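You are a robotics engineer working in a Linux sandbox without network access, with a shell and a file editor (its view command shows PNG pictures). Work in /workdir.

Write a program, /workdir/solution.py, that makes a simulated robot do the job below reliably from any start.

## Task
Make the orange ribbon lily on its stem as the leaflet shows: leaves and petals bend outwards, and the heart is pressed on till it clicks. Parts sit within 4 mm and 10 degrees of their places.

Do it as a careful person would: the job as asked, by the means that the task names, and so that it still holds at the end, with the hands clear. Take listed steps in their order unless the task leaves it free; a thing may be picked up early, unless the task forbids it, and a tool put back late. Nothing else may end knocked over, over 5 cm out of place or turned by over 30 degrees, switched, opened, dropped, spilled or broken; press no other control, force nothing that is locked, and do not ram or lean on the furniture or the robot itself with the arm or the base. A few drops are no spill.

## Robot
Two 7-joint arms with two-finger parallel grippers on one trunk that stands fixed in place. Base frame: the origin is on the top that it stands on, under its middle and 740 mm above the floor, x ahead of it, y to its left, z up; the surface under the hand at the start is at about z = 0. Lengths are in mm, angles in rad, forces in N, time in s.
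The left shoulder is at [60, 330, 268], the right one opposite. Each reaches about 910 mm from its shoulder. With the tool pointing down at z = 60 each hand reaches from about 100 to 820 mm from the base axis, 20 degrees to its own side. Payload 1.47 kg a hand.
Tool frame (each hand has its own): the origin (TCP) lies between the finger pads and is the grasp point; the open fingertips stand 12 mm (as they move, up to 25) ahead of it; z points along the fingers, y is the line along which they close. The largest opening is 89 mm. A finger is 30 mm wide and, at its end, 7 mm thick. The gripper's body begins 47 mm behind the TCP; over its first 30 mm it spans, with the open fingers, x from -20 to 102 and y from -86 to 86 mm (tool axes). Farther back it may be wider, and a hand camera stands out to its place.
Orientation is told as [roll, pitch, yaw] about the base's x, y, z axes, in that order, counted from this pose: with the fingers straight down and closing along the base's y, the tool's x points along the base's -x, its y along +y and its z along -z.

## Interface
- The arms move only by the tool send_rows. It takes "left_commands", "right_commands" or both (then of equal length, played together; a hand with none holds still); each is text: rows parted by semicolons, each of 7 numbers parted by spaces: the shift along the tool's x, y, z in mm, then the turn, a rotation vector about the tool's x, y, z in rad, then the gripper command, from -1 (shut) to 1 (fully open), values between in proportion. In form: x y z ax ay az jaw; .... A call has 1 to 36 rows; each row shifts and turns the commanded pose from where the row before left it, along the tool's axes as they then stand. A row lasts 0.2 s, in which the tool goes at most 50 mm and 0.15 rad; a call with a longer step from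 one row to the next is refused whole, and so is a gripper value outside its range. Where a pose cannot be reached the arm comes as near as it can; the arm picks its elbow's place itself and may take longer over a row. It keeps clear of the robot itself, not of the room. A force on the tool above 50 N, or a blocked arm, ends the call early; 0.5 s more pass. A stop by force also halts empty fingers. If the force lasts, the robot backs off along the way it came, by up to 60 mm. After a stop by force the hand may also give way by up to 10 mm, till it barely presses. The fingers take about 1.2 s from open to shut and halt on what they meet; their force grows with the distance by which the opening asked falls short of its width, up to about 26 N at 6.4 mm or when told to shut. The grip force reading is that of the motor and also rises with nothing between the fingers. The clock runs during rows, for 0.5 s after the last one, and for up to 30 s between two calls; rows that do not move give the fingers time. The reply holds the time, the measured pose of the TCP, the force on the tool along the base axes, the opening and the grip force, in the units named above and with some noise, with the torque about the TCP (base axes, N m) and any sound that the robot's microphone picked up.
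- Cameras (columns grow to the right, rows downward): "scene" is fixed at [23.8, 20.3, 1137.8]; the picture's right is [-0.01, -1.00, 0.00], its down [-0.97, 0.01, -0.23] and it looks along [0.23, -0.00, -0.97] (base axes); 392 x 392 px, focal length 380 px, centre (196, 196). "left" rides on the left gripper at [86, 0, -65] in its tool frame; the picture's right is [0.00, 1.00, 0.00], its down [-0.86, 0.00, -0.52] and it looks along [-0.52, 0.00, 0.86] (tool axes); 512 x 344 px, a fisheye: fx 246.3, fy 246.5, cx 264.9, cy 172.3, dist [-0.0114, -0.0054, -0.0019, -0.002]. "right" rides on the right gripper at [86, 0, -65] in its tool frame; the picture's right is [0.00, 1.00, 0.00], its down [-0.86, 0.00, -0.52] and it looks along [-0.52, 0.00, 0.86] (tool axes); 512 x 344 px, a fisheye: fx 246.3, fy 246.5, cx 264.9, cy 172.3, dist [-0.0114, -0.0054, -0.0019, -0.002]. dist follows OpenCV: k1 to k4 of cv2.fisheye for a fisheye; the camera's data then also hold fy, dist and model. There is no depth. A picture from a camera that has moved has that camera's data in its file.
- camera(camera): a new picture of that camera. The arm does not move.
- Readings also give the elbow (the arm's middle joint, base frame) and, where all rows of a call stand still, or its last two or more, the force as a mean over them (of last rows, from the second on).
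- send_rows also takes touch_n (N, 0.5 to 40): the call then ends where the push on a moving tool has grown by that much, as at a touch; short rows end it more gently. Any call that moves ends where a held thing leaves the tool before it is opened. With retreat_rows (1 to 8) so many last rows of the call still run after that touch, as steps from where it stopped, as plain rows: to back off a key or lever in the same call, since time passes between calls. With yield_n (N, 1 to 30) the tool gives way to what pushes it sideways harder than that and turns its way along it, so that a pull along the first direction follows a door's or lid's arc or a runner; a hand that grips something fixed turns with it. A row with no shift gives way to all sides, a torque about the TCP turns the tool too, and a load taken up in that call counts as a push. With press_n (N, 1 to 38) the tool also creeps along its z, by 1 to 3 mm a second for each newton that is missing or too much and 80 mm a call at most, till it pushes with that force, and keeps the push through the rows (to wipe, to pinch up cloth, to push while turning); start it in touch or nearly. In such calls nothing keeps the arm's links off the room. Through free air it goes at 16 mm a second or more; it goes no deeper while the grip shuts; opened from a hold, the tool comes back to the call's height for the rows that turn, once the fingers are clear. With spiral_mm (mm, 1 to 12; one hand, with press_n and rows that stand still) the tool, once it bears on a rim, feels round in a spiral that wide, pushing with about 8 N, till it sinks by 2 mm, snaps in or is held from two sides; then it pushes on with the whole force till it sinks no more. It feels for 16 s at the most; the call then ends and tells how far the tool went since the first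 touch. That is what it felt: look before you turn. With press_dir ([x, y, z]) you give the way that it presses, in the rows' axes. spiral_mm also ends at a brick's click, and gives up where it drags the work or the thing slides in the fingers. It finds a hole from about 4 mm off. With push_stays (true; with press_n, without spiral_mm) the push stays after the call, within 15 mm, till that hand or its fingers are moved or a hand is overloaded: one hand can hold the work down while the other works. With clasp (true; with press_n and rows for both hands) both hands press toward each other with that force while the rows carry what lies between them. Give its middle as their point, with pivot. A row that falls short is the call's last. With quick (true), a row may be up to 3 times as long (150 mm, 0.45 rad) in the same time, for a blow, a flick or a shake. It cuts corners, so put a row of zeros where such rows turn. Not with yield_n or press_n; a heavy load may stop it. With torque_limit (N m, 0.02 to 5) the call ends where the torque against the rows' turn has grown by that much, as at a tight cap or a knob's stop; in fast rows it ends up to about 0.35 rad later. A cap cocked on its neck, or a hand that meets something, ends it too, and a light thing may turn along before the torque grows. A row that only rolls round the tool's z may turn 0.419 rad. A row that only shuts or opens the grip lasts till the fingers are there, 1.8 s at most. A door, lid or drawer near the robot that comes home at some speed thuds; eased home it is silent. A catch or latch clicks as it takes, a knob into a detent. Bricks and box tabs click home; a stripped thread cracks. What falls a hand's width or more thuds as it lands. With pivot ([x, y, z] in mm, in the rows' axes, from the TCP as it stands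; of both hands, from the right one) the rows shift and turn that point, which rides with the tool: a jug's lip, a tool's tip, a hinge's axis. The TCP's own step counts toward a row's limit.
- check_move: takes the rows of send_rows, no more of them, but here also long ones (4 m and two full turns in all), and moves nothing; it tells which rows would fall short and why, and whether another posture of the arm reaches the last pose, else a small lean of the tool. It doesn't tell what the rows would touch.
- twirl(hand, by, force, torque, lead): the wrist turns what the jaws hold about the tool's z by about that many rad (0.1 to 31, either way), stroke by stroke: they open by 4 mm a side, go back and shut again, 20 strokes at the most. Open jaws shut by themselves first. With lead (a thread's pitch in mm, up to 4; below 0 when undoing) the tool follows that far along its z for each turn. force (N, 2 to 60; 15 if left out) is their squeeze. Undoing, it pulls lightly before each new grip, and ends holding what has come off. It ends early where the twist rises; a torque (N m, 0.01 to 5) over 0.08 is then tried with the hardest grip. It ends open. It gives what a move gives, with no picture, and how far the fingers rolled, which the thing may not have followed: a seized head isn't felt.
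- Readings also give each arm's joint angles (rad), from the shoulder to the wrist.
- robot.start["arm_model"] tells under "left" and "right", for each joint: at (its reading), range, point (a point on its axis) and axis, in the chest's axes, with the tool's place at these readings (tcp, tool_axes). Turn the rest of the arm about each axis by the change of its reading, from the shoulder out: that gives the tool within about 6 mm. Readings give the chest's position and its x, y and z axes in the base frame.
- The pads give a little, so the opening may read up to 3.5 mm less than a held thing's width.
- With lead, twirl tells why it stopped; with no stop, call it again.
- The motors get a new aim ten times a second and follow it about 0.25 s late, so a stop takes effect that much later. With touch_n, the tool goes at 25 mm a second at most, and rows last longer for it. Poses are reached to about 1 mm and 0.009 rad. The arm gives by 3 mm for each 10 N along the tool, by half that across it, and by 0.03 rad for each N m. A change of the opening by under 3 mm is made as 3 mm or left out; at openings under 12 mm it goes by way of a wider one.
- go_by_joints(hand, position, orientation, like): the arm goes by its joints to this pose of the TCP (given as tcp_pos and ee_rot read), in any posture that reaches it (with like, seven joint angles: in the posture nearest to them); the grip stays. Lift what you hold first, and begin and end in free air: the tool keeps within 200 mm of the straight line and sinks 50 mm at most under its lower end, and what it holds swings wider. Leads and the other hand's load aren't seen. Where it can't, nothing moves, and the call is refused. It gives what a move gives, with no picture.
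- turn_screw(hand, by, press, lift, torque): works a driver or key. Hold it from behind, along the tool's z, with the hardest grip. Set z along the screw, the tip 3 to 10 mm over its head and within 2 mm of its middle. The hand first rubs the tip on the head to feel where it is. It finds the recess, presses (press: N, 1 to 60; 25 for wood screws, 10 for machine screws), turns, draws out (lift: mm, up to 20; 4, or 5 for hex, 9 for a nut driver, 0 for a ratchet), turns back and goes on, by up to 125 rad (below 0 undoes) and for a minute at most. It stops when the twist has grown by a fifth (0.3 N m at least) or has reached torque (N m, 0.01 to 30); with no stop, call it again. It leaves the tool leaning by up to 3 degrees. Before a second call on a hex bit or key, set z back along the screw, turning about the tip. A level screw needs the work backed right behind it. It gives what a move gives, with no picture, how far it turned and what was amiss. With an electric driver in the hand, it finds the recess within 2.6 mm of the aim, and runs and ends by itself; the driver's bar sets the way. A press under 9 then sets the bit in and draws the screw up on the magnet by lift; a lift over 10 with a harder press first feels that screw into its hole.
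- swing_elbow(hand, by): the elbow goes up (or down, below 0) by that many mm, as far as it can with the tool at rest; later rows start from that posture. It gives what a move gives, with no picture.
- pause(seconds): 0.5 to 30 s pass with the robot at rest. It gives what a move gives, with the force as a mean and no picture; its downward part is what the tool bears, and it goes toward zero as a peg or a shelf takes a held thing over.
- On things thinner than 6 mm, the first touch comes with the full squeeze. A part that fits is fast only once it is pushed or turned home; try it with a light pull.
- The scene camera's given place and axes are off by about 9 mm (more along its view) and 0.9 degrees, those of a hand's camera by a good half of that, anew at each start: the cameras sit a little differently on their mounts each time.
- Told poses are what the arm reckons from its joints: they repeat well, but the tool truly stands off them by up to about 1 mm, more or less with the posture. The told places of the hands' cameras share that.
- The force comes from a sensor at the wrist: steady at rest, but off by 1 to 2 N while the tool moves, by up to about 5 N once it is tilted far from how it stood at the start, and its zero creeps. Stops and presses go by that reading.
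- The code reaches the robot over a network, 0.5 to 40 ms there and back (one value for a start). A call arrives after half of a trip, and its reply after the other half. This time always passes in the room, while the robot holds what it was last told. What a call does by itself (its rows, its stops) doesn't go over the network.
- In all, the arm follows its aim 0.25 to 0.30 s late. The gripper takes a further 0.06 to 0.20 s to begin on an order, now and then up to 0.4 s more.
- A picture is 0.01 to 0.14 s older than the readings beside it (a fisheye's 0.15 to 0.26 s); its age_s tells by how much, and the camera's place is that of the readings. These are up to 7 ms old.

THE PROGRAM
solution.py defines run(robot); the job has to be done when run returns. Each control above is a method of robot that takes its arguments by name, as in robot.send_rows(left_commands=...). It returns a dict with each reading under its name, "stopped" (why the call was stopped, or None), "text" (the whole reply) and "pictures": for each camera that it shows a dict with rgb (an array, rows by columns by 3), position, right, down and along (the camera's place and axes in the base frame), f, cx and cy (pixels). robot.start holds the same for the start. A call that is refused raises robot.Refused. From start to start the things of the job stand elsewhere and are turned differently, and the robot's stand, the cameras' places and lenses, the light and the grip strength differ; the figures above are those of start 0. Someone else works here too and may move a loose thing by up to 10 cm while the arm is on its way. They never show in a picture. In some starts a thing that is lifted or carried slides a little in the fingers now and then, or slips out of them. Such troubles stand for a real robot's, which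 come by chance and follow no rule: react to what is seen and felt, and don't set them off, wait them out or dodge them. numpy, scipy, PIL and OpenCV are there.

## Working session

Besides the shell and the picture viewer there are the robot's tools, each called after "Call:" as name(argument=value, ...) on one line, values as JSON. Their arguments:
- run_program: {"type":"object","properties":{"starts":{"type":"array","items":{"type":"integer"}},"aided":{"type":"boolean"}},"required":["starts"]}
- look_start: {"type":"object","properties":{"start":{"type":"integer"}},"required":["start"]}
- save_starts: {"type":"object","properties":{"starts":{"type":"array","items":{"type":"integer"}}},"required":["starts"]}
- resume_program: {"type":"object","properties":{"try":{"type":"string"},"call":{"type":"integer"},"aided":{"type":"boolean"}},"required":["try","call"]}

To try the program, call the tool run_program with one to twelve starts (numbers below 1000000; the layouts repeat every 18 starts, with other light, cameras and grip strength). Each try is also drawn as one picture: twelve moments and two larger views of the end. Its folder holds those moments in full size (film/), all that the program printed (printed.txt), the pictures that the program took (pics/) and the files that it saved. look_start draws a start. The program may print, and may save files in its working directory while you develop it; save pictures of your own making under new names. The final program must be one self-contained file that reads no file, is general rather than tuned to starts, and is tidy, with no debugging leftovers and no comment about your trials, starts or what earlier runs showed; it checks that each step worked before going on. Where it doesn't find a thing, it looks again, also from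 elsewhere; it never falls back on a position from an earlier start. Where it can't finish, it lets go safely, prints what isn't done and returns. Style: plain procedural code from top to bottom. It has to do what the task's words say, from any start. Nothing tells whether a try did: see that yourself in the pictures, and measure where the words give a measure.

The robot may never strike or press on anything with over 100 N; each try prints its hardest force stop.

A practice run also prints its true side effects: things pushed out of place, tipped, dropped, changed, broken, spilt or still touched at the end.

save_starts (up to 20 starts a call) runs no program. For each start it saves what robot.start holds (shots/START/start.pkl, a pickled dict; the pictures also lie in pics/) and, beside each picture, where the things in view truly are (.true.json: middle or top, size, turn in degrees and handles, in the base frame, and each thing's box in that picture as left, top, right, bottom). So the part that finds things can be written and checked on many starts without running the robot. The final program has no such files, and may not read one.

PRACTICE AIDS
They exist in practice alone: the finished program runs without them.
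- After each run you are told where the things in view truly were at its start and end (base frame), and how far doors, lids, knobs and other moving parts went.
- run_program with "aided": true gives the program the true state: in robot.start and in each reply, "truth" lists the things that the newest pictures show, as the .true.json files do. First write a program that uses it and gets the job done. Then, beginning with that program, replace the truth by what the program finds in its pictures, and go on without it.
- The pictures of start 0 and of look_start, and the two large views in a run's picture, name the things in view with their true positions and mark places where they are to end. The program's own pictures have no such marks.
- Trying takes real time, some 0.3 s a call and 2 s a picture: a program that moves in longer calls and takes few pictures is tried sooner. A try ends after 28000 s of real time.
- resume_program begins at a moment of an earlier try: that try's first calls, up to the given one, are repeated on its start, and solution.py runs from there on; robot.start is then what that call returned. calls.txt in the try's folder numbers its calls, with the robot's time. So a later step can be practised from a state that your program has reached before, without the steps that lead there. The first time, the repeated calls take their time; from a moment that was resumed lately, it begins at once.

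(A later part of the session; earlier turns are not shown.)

```bash
cd /workdir; cat src/k_route.py src/f_room.py; cat xdev.py; cat t14.py
```

```text
# ---------------------------------------------------------------- ways through the room

LEVERS = np.array([600, 600, 400, 450, 250, 250, 110])


def length_of(postures):
    """About how far the arm sweeps along a row of postures."""
    return np.linalg.norm(np.diff(postures, axis=0) * LEVERS, axis=1).sum()


def gripper_of(hand):
    """A gripper as a thing that stands in the way and in the view."""
    opening = round(float(reading(hand, "opening")))
    shape = mesh([box(low - 0.7, high + 0.7) for low, high in gripper_boxes(opening)])
    return dict(kind="gripper", shape=dict(shape, points=gripper_points(opening)), T=tool_now(hand))


def in_the_way(hand):
    load = STATE[hand]["load"] or [None]
    return [thing for thing in THINGS if thing is not load[0]] + [gripper_of(other(hand))]


def room_at(hand, tools):
    """For these tool poses, the room round the gripper and its load."""
    things = in_the_way(hand)
    room = np.concatenate([clearance(tools[k:k + 4], round(float(reading(hand, "opening"))), things, -99)
                           for k in range(0, len(tools), 4)])
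    if STATE[hand]["load"]:
        part, grip = STATE[hand]["load"]
        for k, T in enumerate(tools):
            points = apply(T @ grip, part["shape"]["points"][::3])
            nearest = cKDTree(points_of(things, points.mean(0))).query(points)[0].min()
            room[k] = min(room[k], nearest, solid_distance(points, [name for name in SOLIDS if name != "flower"]).min())
    return room


def line_posture(hand, start, joints, end):
    """The posture in which a straight move ends, or None if the arm can't make it or would come too near to things."""
    distance, angle = gap(start, end)
    rotation = turn_vector(start[:3, :3].T @ end[:3, :3])
    way = np.array([pose(start[:3, 3] + share * (end - start)[:3, 3], start[:3, :3] @ turn(share * rotation))
                    for share in np.linspace(0, 1, int(distance / 20 + angle / 8) + 3)])
    track = [joints]
    for T in way[1:]:
        choices = postures(hand, T)
        if not len(choices):
            return None
        track.append(choices[np.linalg.norm(choices - track[-1], axis=1).argmin()])
        if np.abs(track[-1] - track[-2]).max() > 0.5:
            return None
    room, own = arm_room(hand, np.array(track), GRIPPER)
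    if room.min() < min(10, room[0] - 2) or own.min() < min(-10, own[0] - 2):
        return None
    room = room_at(hand, way)
    return track[-1] if room.min() > min(15, 0.7 * room[0] - 0.5, 0.7 * room[-1] - 0.5) else None


def lead(hand, T, joints, obstacles):
    """A straight way from a pose near to things out into free air: its end, and the posture there."""
    best = arm_room(hand, joints[None], obstacles=obstacles)[0][0], T, joints
    for length, way in itertools.product((30, 60, 100), (Z, -T[:3, 2], unit(Z - T[:3, 2]))):
        if best[0] > 18:
            break
        end = shifted(T, length * way)
        posture = line_posture(hand, T, joints, end)
        if posture is not None:
            room = arm_room(hand, posture[None], obstacles=obstacles)[0][0]
            best = (room, end, posture) if room > best[0] + 3 else best
    return best[1:]


def find_way(hand, start, end, obstacles, shunned):
    """Postures between which the joints can run straight from one posture to another, or None. Two trees of such
    runs grow from both ends till they meet, at first back along the way the arm came; the shortest of a few is taken."""
    def room_in(joints):
        room, own = arm_room(hand, joints, obstacles=obstacles)
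        over_top = -box_distance(tool_poses(hand, joints)[:, :3, 3], (30, -680, -100), (900, 680, 620))
        bends = 200 * joint_slack(hand, joints), 100 * joints[:, 3] - 40, 100 * joints[:, 1] + 120
        return np.min([room, own - 10, over_top, *bends], 0)

    ends = np.array([start, end])
    cramped = room_in(ends) - 2

    def run_on(a, b):
        way = np.linspace(a, b, int(length_of([a, b]) / 22) + 2)
        needed = np.minimum(22, (cramped + 50 * np.linalg.norm(way[:, None] - ends, axis=2)).min(1))
        free = room_in(way) > needed
        for joints in shunned:
            free &= np.linalg.norm(way - joints, axis=1) > 0.25
        return (b, True) if free.all() else (way[max(free.argmin() - 3, 0)], False)

    def grow(tree, target):
        branch = min(tree, key=lambda branch: length_of([branch[-1], target]))
        reached, arrived = run_on(branch[-1], target)
        tree.append(branch + [reached])
        return arrived

    def shortened(stations):
        for _ in range(4):
            stations = [joints for a, b in zip(stations, stations[1:]) for joints in (a, (a + b) / 2)] + stations[-1:]
            way = [stations[-1]]
            while len(stations) > 1:
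                last = len(stations) - 2
                stations = stations[:1 + next(k for k in range(last + 1) if k == last or run_on(way[-1], stations[k])[1])]
                way.append(stations[-1])
            stations = way
        return stations

    if run_on(start, end)[1]:
        return [start, end]
    ways, trees, trail = [], ([[start]], [[end]]), list(STATE[hand]["trail"])
    for attempt in range(300):
        spread = min(0.25 + len(trees[0]) / 60, 1.0)
        target = start + (end - start) * STATE["chance"].random() + STATE["chance"].normal(0, spread, 7)
        grow(trees[attempt % 2], trail.pop() if trail and attempt > 20 and attempt % 2 == 0 else target)
        if grow(trees[1 - attempt % 2], trees[attempt % 2][-1][-1]):
            ways.append(shortened(trees[0][-1] + trees[1][-1][-2::-1]))
            trees = [[start]], [[end]]
        if len(ways) > 2 or ways and attempt > 100:
            break
    return min(ways, key=length_of, default=None)


def swing_on(hand, start, end, T=None):
    """Run the joints straight to a posture, in legs in which the tool stays near its straight line; return None, or
    else the posture that wasn't reached."""
    tools = tool_poses(hand, np.linspace(start, end, 9))
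    track, span = tools[:, :3, 3], np.abs(end - start).max()
    astray = np.linalg.norm(track - np.linspace(track[0], track[-1], 9), axis=1).max()
    if astray < 120 and track[:, 2].min() > min(track[0, 2], track[-1, 2]) - 30:
        if swing(hand, tools[-1] if T is None else T, end):
            return None if np.abs(joints_now(hand) - end).max() < 0.4 else end
        if gap(aim(hand), tools[0])[0] > 15:
            swing(hand, tools[0], start)
            return end
        if span < 0.4 or np.abs(joints_now(hand) - start).max() > 0.3:
            return end
    middle = (start + end) / 2
    failed = swing_on(hand, start, middle)
    return swing_on(hand, middle, end, T) if failed is None else failed


def travel(hand, T, joints):
    """Go out into free air, over by the joints and in again to a pose, in a given posture."""
    things = [thing for thing in in_the_way(hand)[:-1] if "beads" in thing["shape"]]
    obstacles = cKDTree(np.vstack([(0, 0, -1000), *(apply(thing["T"], thing["shape"]["points"][::3]) for thing in things)]))
    entry, posture = lead(hand, T, joints, obstacles)
    shunned = []
    for _ in range(3):
        start = lead(hand, aim(hand), joints_now(hand), obstacles)[0]
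        if gap(start, aim(hand))[0] > 1:
            move(hand, start, step=25)
        way = find_way(hand, joints_now(hand), posture, obstacles, shunned)
        if way is None:
            if DEBUG: note('   no path', hand, joints_now(hand), posture, arm_room(hand, np.array([joints_now(hand), posture]), obstacles=obstacles))
            return False
        STATE[hand]["trail"] = (STATE[hand]["trail"] + way)[-20:]
        for k in range(1, len(way)):
            failed = swing_on(hand, way[k - 1], way[k], entry if k == len(way) - 1 else None)
            if failed is not None:
                shunned.append(failed)
                break
        else:
            return move(hand, T, step=25)
    return False


def go(hand, T, onward=()):
    """Go to a pose in free air, and tell whether that worked and the onward poses are in reach from there."""
    choices, costs = good_postures(hand, onward[-1] if len(onward) else T)
    distance, angle = gap(aim(hand), T)
    posture = line_posture(hand, aim(hand), joints_now(hand), T) if distance < 200 and angle < 45 else None
    if posture is not None and np.any((np.abs(choices - posture).max(1) < 0.5) & (costs < min(costs, default=0) + 1.5)):
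        if reachable(hand, T, *onward) and move(hand, T):
            return True
    tried, there = [], good_postures(hand, T)[0]
    for joints in choices[np.argsort(costs + 0.25 * np.linalg.norm(choices - joints_now(hand), axis=1))]:
        if len(there) and len(tried) < 3 and all(np.abs(joints - earlier).max() > 0.6 for earlier in tried):
            posture = there[np.linalg.norm(there - joints, axis=1).argmin()]
            if np.abs(posture - joints).max() < 0.9:
                tried.append(joints)
                if travel(hand, T, posture) and (not len(onward) or reachable(hand, *onward)):
                    return True
    for tool in (T, *onward):
        STATE["arm costs"][pose_key(hand, tool)] = arm_cost(hand, tool) + 3
    return False


def park(hand):
    T = resting_pose(hand)
    return gap(aim(hand), T)[0] < 5 or travel(hand, T, STATE[hand]["resting"]) or go(hand, T)


def look_at(hand, points, distance, elevations, earlier=(), handy=None):
    """Take a picture of these points from a free side, unlike the earlier views; None if the hand gets to none."""
    target = points.mean(0)
    sights = np.array([apply(spin(Z, azimuth) @ spin(Y, -elevation), X)
                       for azimuth in range(0, 360, 15) for elevation in elevations])
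    things = in_the_way(hand)
    cover = triangles_of([(thing["shape"], thing["T"]) for thing in things if thing["kind"] not in RACK_SLOTS])
    cost = np.array([np.mean(crossings(target + distance * sight, points + 4 * sight, cover), 1) @ (2, 6) for sight in sights])
    for view in earlier:
        sine = np.linalg.norm(np.cross(sights, unit(view["camera"][:3, 3] - target)), axis=1)
        cost += 8 * np.maximum(0, 0.8 - sine) / len(earlier) ** 0.5
    rolls = np.array([spin(Z, roll) @ inverse(mount(hand)) for roll in range(0, 360, 30)])
    tools = np.concatenate([frame(target + distance * sight, -sight, np.cross(sight, Z)) @ rolls for sight in sights])
    handy = aim(hand) if handy is None else handy
    turning = np.arccos(np.clip((np.einsum("nij,ij->n", tools[:, :3, :3], handy[:3, :3]) - 1) / 2, -1, 1))
    cost = np.repeat(cost, len(rolls)) + 0.7 * turning + 0.5 * lean_cost(tools)
    order = np.argsort(cost)[:400]
    order = order[clearance(tools[order], round(float(reading(hand, "opening"))), things, 20) > 20]
    options = []
    for k in order:
        if len(options) > 3 and cost[k] > sorted(options)[1][0] - 0.5:
            break
        posture_costs = good_postures(hand, tools[k])[1]
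        if len(posture_costs):
            options.append((cost[k] + posture_costs[0], k))
    for _, k in sorted(options)[:6]:
        if go(hand, tools[k]):
            return look(hand)
    return None


# ---------------------------------------------------------------- room to move

SOLIDS = {}
FIXED = ("stand", "pole", "camera", "left flange", "left foot", "right flange", "right foot")


def box_distance(points, low, high):
    """Distance from a box, negative inside it."""
    beyond = np.maximum(np.subtract(low, points), np.subtract(points, high))
    return np.linalg.norm(np.maximum(beyond, 0), axis=-1) + np.minimum(beyond.max(-1), 0)


def solid_distance(points, names=None):
    """Distance from the nearest solid. Solids are boxes, or upright cylinders round a box where they have a radius."""
    nearest = np.full(points.shape[:-1], np.inf)
    for name in SOLIDS if names is None else names:
        T, low, high, radius = SOLIDS[name]
        local = apply(inverse(T), points)
        if radius:
            flat = box_distance(local[..., :2], low[:2], high[:2])
            local, low, high = np.stack([flat, local[..., 2]], -1), (-1000, low[2]), (radius, high[2])
        nearest = np.minimum(nearest, box_distance(local, low, high))
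    return nearest


def set_up_room(start):
    """What is there before anything has been seen: the top, the robot's mounts, and a layer not yet looked into."""
    SOLIDS.clear()
    SOLIDS["table"] = pose(), (-2000, -2000, -100), (2000, 2000, 0), 0
    SOLIDS["stand"] = pose(), (-100, 0, 0), (0, 0, 110), 60
    SOLIDS["pole"] = pose(), (-150, -35, 0), (15, 35, 1200), 0
    SOLIDS["camera"] = pose(start["pictures"]["scene"]["position"]), (-90, -90, -40), (90, 90, 100), 0
    for hand in HANDS:
        foot = pose(ARMS[hand]["point"][1] * (1, 1, 0))
        SOLIDS[f"{hand} flange"] = foot, (0, 0, 0), (0, 0, 14), 65
        SOLIDS[f"{hand} foot"] = foot, (0, 0, 0), (0, 0, 150), 48
    SOLIDS["unknown"] = pose(), (170, -2000, 0), (2000, 2000, 200), 0


def ball_gaps(centres, radii, others, other_radii):
    """For each posture, the least gap between two sets of balls."""
    squares = (np.sum(centres ** 2, -1)[..., None] + np.sum(others ** 2, -1)[:, None]
               - 2 * centres @ others.transpose(0, 2, 1))
    return (np.sqrt(np.maximum(squares, 0)) - radii[:, None] - other_radii).min((1, 2))


def arm_room(hand, joints, last=None, alone=False, obstacles=None):
    """For many postures, the room of the arm's balls up to a last one: to the solids, the other arm (taken as parked
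    if this one is to work alone) and a tree of obstacle points, and to the arm itself."""
    centres, radii = arm_balls(hand, joints)
    others, other_radii = arm_balls(other(hand), (STATE[other(hand)]["resting"] if alone else joints_now(other(hand)))[None])
    moving = slice(TRUNK - 2, last)
    distance = solid_distance(centres[:, moving], [name for name in SOLIDS if hand not in name and name != "flower"])
    if obstacles is not None:
        distance = np.minimum(distance, obstacles.query(centres[:, moving], distance_upper_bound=130)[0])
    elif "flower" in SOLIDS:
        links = slice(WRIST + 1 - moving.start)
        distance[:, links] = np.minimum(distance[:, links], solid_distance(centres[:, moving][:, links], ["flower"]))
    mutual = ball_gaps(centres[:, moving], radii[moving], others, other_radii + 12)
    own = ball_gaps(centres[:, WRIST:], radii[WRIST:], centres[:, :TRUNK], radii[:TRUNK])
    return np.minimum((distance - radii[moving]).min(1), mutual), own


def joint_slack(hand, joints):
    limits = ARMS[hand]["range"]
    return np.minimum(joints - limits[:, 0], limits[:, 1] - joints).min(1)


def resting_pose(hand):
    return pose((360, 600 * side(hand), 380), turn(Z * 0.7 * side(hand)) @ DOWN)


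def resting_posture(hand):
    """The posture of a parked arm, with its elbow high and out of the other arm's way."""
    joints = postures(hand, resting_pose(hand))
    elbows = arm_balls(hand, joints)[0][:, ELBOW - 1]
    return joints[np.argmax(elbows @ (0, 0.3 * side(hand), 1) + 300 * np.minimum(joint_slack(hand, joints), 0.4))]


def good_postures(hand, T, alone=False):
    """The postures for a tool pose that keep the arm clear, with their costs, the best first."""
    joints = postures(hand, T)
    if not len(joints):
        return joints, np.zeros(0)
    slack, (room, own) = joint_slack(hand, joints), arm_room(hand, joints, GRIPPER, alone)
    centres = arm_balls(hand, joints)[0]
    across = np.maximum(0, 80 - side(hand) * centres[:, TRUNK:GRIPPER, 1]).mean(1)
    cost = (2 - centres[:, ELBOW - 1, 2] / 300 + across / 40 + 10 * np.maximum(0, 0.35 - slack)
            + np.maximum(0, 50 - own) / 15 + np.maximum(0, 40 - room) / 10 + 0.2 * np.abs(joints[:, 2])
            + 0.5 * np.maximum(0, abs(joints[:, 4]) - 1.5) + 0.3 * np.maximum(0, np.abs(joints[:, 0]) - 1.8)
            + 4 * np.maximum(0, 0.75 - joints[:, 3]) + 5 * np.maximum(0, -0.85 - joints[:, 1]))
    order = [k for k in np.argsort(cost) if room[k] > 8 and own[k] > -5 and slack[k] > 0.08]
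    return joints[order], cost[order]


# dev overlay
import pickle,sys,time,os,traceback
DEBUG=True
np.set_printoptions(precision=2,suppress=True,linewidth=250)
LAST=[]; SWINGS=[]
T0=time.time(); LIMIT={'fail':6,'time':4000}; COUNT={'rounds':0,'done':0}
class Enough(Exception): pass
def note(*a):
    with open('log.txt','a') as f: print(f"{STATE['robot'].n:5d} {time.time()-T0:5.0f}",*a,file=f)
class Counted:
    def __init__(s,r): s.r=r; s.n=0; s.start=r.start; s.Refused=r.Refused
    def __getattr__(s,k):
        f=getattr(s.r,k)
        def g(**a):
            s.n+=1
            try: out=f(**a)
            except s.Refused as e: s.n-=1; note('   REFUSED',k,str(e)[:120]); raise
            if out.get('stopped'): note('   STOPPED',k,out['stopped'][:140])
            snd=[l for l in out.get('text','').split('\n') if 'sound' in l.lower() or 'heard' in l.lower()]
            if snd: note('   SOUND',snd)
            return out
        return g
def slim(v): return {k:(x.astype(np.uint8) if k=='rgb' else x) for k,x in v.items() if k not in('paint','open')}
def bare(ts): return [{k:x for k,x in t.items() if k!='shape'} for t in ts]
def shot(name,views,things,standing,centre=None):
    os.makedirs('shots',exist_ok=True)
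    views=LAST if name=='measure' else views
    pickle.dump(([slim(v) for v in views],bare(things),bare(standing),centre),open(next(f for k in range(99) for f in [f"shots/{STATE['robot'].n:05d}_{name}{k or ''}.pkl"] if not os.path.exists(f)),'wb'))
def checkpoint(name):
    os.makedirs('cp',exist_ok=True)
    open(f'cp/{name}.pkl','wb').write(pickle.dumps(({k:v for k,v in STATE.items() if k not in('robot','reply','arm costs')},{k:v for k,v in STATE['reply'].items() if k!='pictures'},bare(THINGS),SOLIDS,ARMS,STATE['robot'].n)))
def restore(robot,path):
    st,reply,th,so,ar,n=pickle.load(open(path,'rb')); build_shapes(); build_grasps()
    STATE.update(st); STATE.update({'robot':robot,'reply':reply,'arm costs':{}}); robot.n=n; THINGS[:]=[dict(t,shape=SHAPES[t['kind']]) for t in th]; SOLIDS.update(so); ARMS.update(ar)
def progress(to_do):
    checkpoint(f"{STATE['robot'].n:05d}"); COUNT.setdefault('first',len(to_do))
    if COUNT['rounds']-(COUNT['first']-len(to_do))>=LIMIT['fail'] or time.time()-T0>LIMIT['time'] or COUNT['first']-len(to_do)>=LIMIT.get('parts',99): raise Enough()
    COUNT['rounds']+=1
_still=still_to_do
def still_to_do(): return [k for k in _still() if k not in LIMIT.get('skip',())]
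_go=go
def go(hand,T,onward=()):
    ok=_go(hand,T,onward)
    if not ok: note('   no way',hand,sys._getframe(1).f_code.co_name,T[:3,3],T[:3,2])
    return ok
_run=run
def guarded(f,*a):
    try: f(*a)
    except Enough: print('enough')
    except Exception: note(traceback.format_exc()); print(traceback.format_exc()[-300:])
    pickle.dump(SWINGS,open('swings.pkl','wb')); print('refused',sum(s[3] is None for s in SWINGS),'of',len(SWINGS),end=' ')
    print('home',sum(t['home'] for t in THINGS)-1,'rounds',COUNT['rounds'],'calls',STATE['robot'].n,'real',round(time.time()-T0))
def run(robot): guarded(_run,Counted(robot))
from sv import *
import re
def cases(start):
    out=[]; prev=None
    for l in open(f'runs/016_start{start}/log.txt'):
        m=re.match(r' *(\d+) +\d+ +(measure|sits) (\S+)',l)
        if m and m.group(2)=='sits': out.append((int(m.group(1)),m.group(3)))
    return out
for start in map(int,sys.argv[1:]):
    for n,ok in cases(start):
        views,things,standing,_=load(find(f'16/{start}:{n}m')); part,base=things
        base.pop('focus',None)
        THINGS[:]=[t for t in standing+[base] if t['home']]
        flower=whole_flower()
        fs=support(fit([flower],views,(5,3,2,1.5),[(0.2,0.2,2,3,3,1)],[part]))
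        d=(flower['T']-the('pot')['T'])[:3,3]; move_flower(flower['T']@inverse(the('pot')['T']))
        seats=sorted(seats_for(part['kind']),key=lambda s:sum(gap(s['T'],part['T'])))
        res=[]
        for k,seat in enumerate(seats[:3 if part['kind'] in BLADES else 1]):
            vs=[dict(v,slack=.3) for v in views]
            c=[thing_at(part['kind'],seat['T']@pose(5*Z)@spin(Y,a)@pose(-5*Z)) for a in ((0,4) if part['kind'] in BLADES else (0,))]
            b=best_fit(c,vs,(4,3,2,1.5),(4,4,4,1,1,2),THINGS+([part] if k else []))
            n_=(1.5*b['support']-.5); 
            res.append(f"{b['support']:.2f}/{b['merit']:.0f}/{'in' if in_seat(b,seat) else 'OUT'}")
        print(start,n,part['kind'],ok,len(views),f'flower {fs:.2f}',d.round(1),*res,flush=True)
```

```bash
cd /workdir; grep -h SOUND runs/016_start*/log.txt | sed 's/^ *[0-9]* *[0-9]* *//' | sort | uniq -c; cat ed.py; sed -n 1,73p src/a_math.py | grep -A8 "def frame\|def gap"; grep -n "def thing_at" -A12 src/*.py | head -40; grep -n "^PARTS\|^BLADES\|^RINGS" -A1 src/c_shapes.py
```

```text
      1 SOUND ['heard: snap']
      2 SOUND ['heard: thud']
      1 SOUND ['heard: thud, thud']
def sub(f,*pairs):
    s=open('/workdir/src/'+f).read()
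    for a,b in zip(pairs[::2],pairs[1::2]):
        assert s.count(a)==1,(f,a,s.count(a))
        s=s.replace(a,b)
    open('/workdir/src/'+f,'w').write(s)
def between(f,a,b,new):
    s=open('/workdir/src/'+f).read(); i=s.index(a); j=s.index(b,i) if b else len(s)
    open('/workdir/src/'+f,'w').write(s[:i]+new+s[j:])
def frame(p, z, x):
    """The pose at p whose z axis is z and whose x axis lies as near to x as it can."""
    z = unit(np.asarray(z, float))
    y = unit(np.cross(z, x))
    return pose(p, np.column_stack([np.cross(y, z), y, z]))


def gap(A, B):
    """Distance in mm and angle in degrees between two poses."""
    angle = np.linalg.norm(turn_vector(A[:3, :3].T @ B[:3, :3]))
    return np.linalg.norm(A[:3, 3] - B[:3, 3]), np.degrees(angle)


def angle_about(axis, a, b):
    """The turn about the axis that takes the direction a to the direction b."""
    flat = np.sum(a * b, -1) - np.sum(a * axis, -1) * np.sum(b * axis, -1)
src/c_shapes.py:120:def thing_at(kind, T):
src/c_shapes.py-121-    return dict(kind=kind, shape=SHAPES[kind], T=T, home=kind == "pot", failures=0)
src/c_shapes.py-122-
src/c_shapes.py-123-
src/c_shapes.py-124-def middle_of(thing):
src/c_shapes.py-125-    return apply(thing["T"], thing["shape"]["middle"])
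src/c_shapes.py-126-
src/c_shapes.py-127-
src/c_shapes.py-128-def sample_points(thing):
src/c_shapes.py-129-    return apply(thing["T"], thing["shape"]["patches"]["points"][::4])
src/c_shapes.py-130-
src/c_shapes.py-131-
src/c_shapes.py-132-def fingertip(opening):
5:PARTS = (["long leaf"] * 2 + ["short leaf"] * 2 + ["large ring", "small ring"] + ["wide petal"] * 6
6-         + ["upright petal"] * 4 + ["heart"])
--
9:BLADES = {"long leaf": (87.0, 23.9, 68.2, (4.0, 8.05, 12.13, 13.1, 9.8, 4.45, 0.45)),
10-          "short leaf": (50.6, 39.7, 77.9, (3.7, 6.8, 9.9, 10.6, 8.03, 3.8, 0.68)),
--
14:RINGS = {"large ring": (23.0, 6, 17.95, 5.4), "small ring": (14.5, 4, 10.15, 4.7)}
15-BUD = ((5.6, 19.0), (9.1, 24.0), (11.3, 29.5), (12.3, 35.0), (11.4, 38.0), (9.3, 40.2))
```

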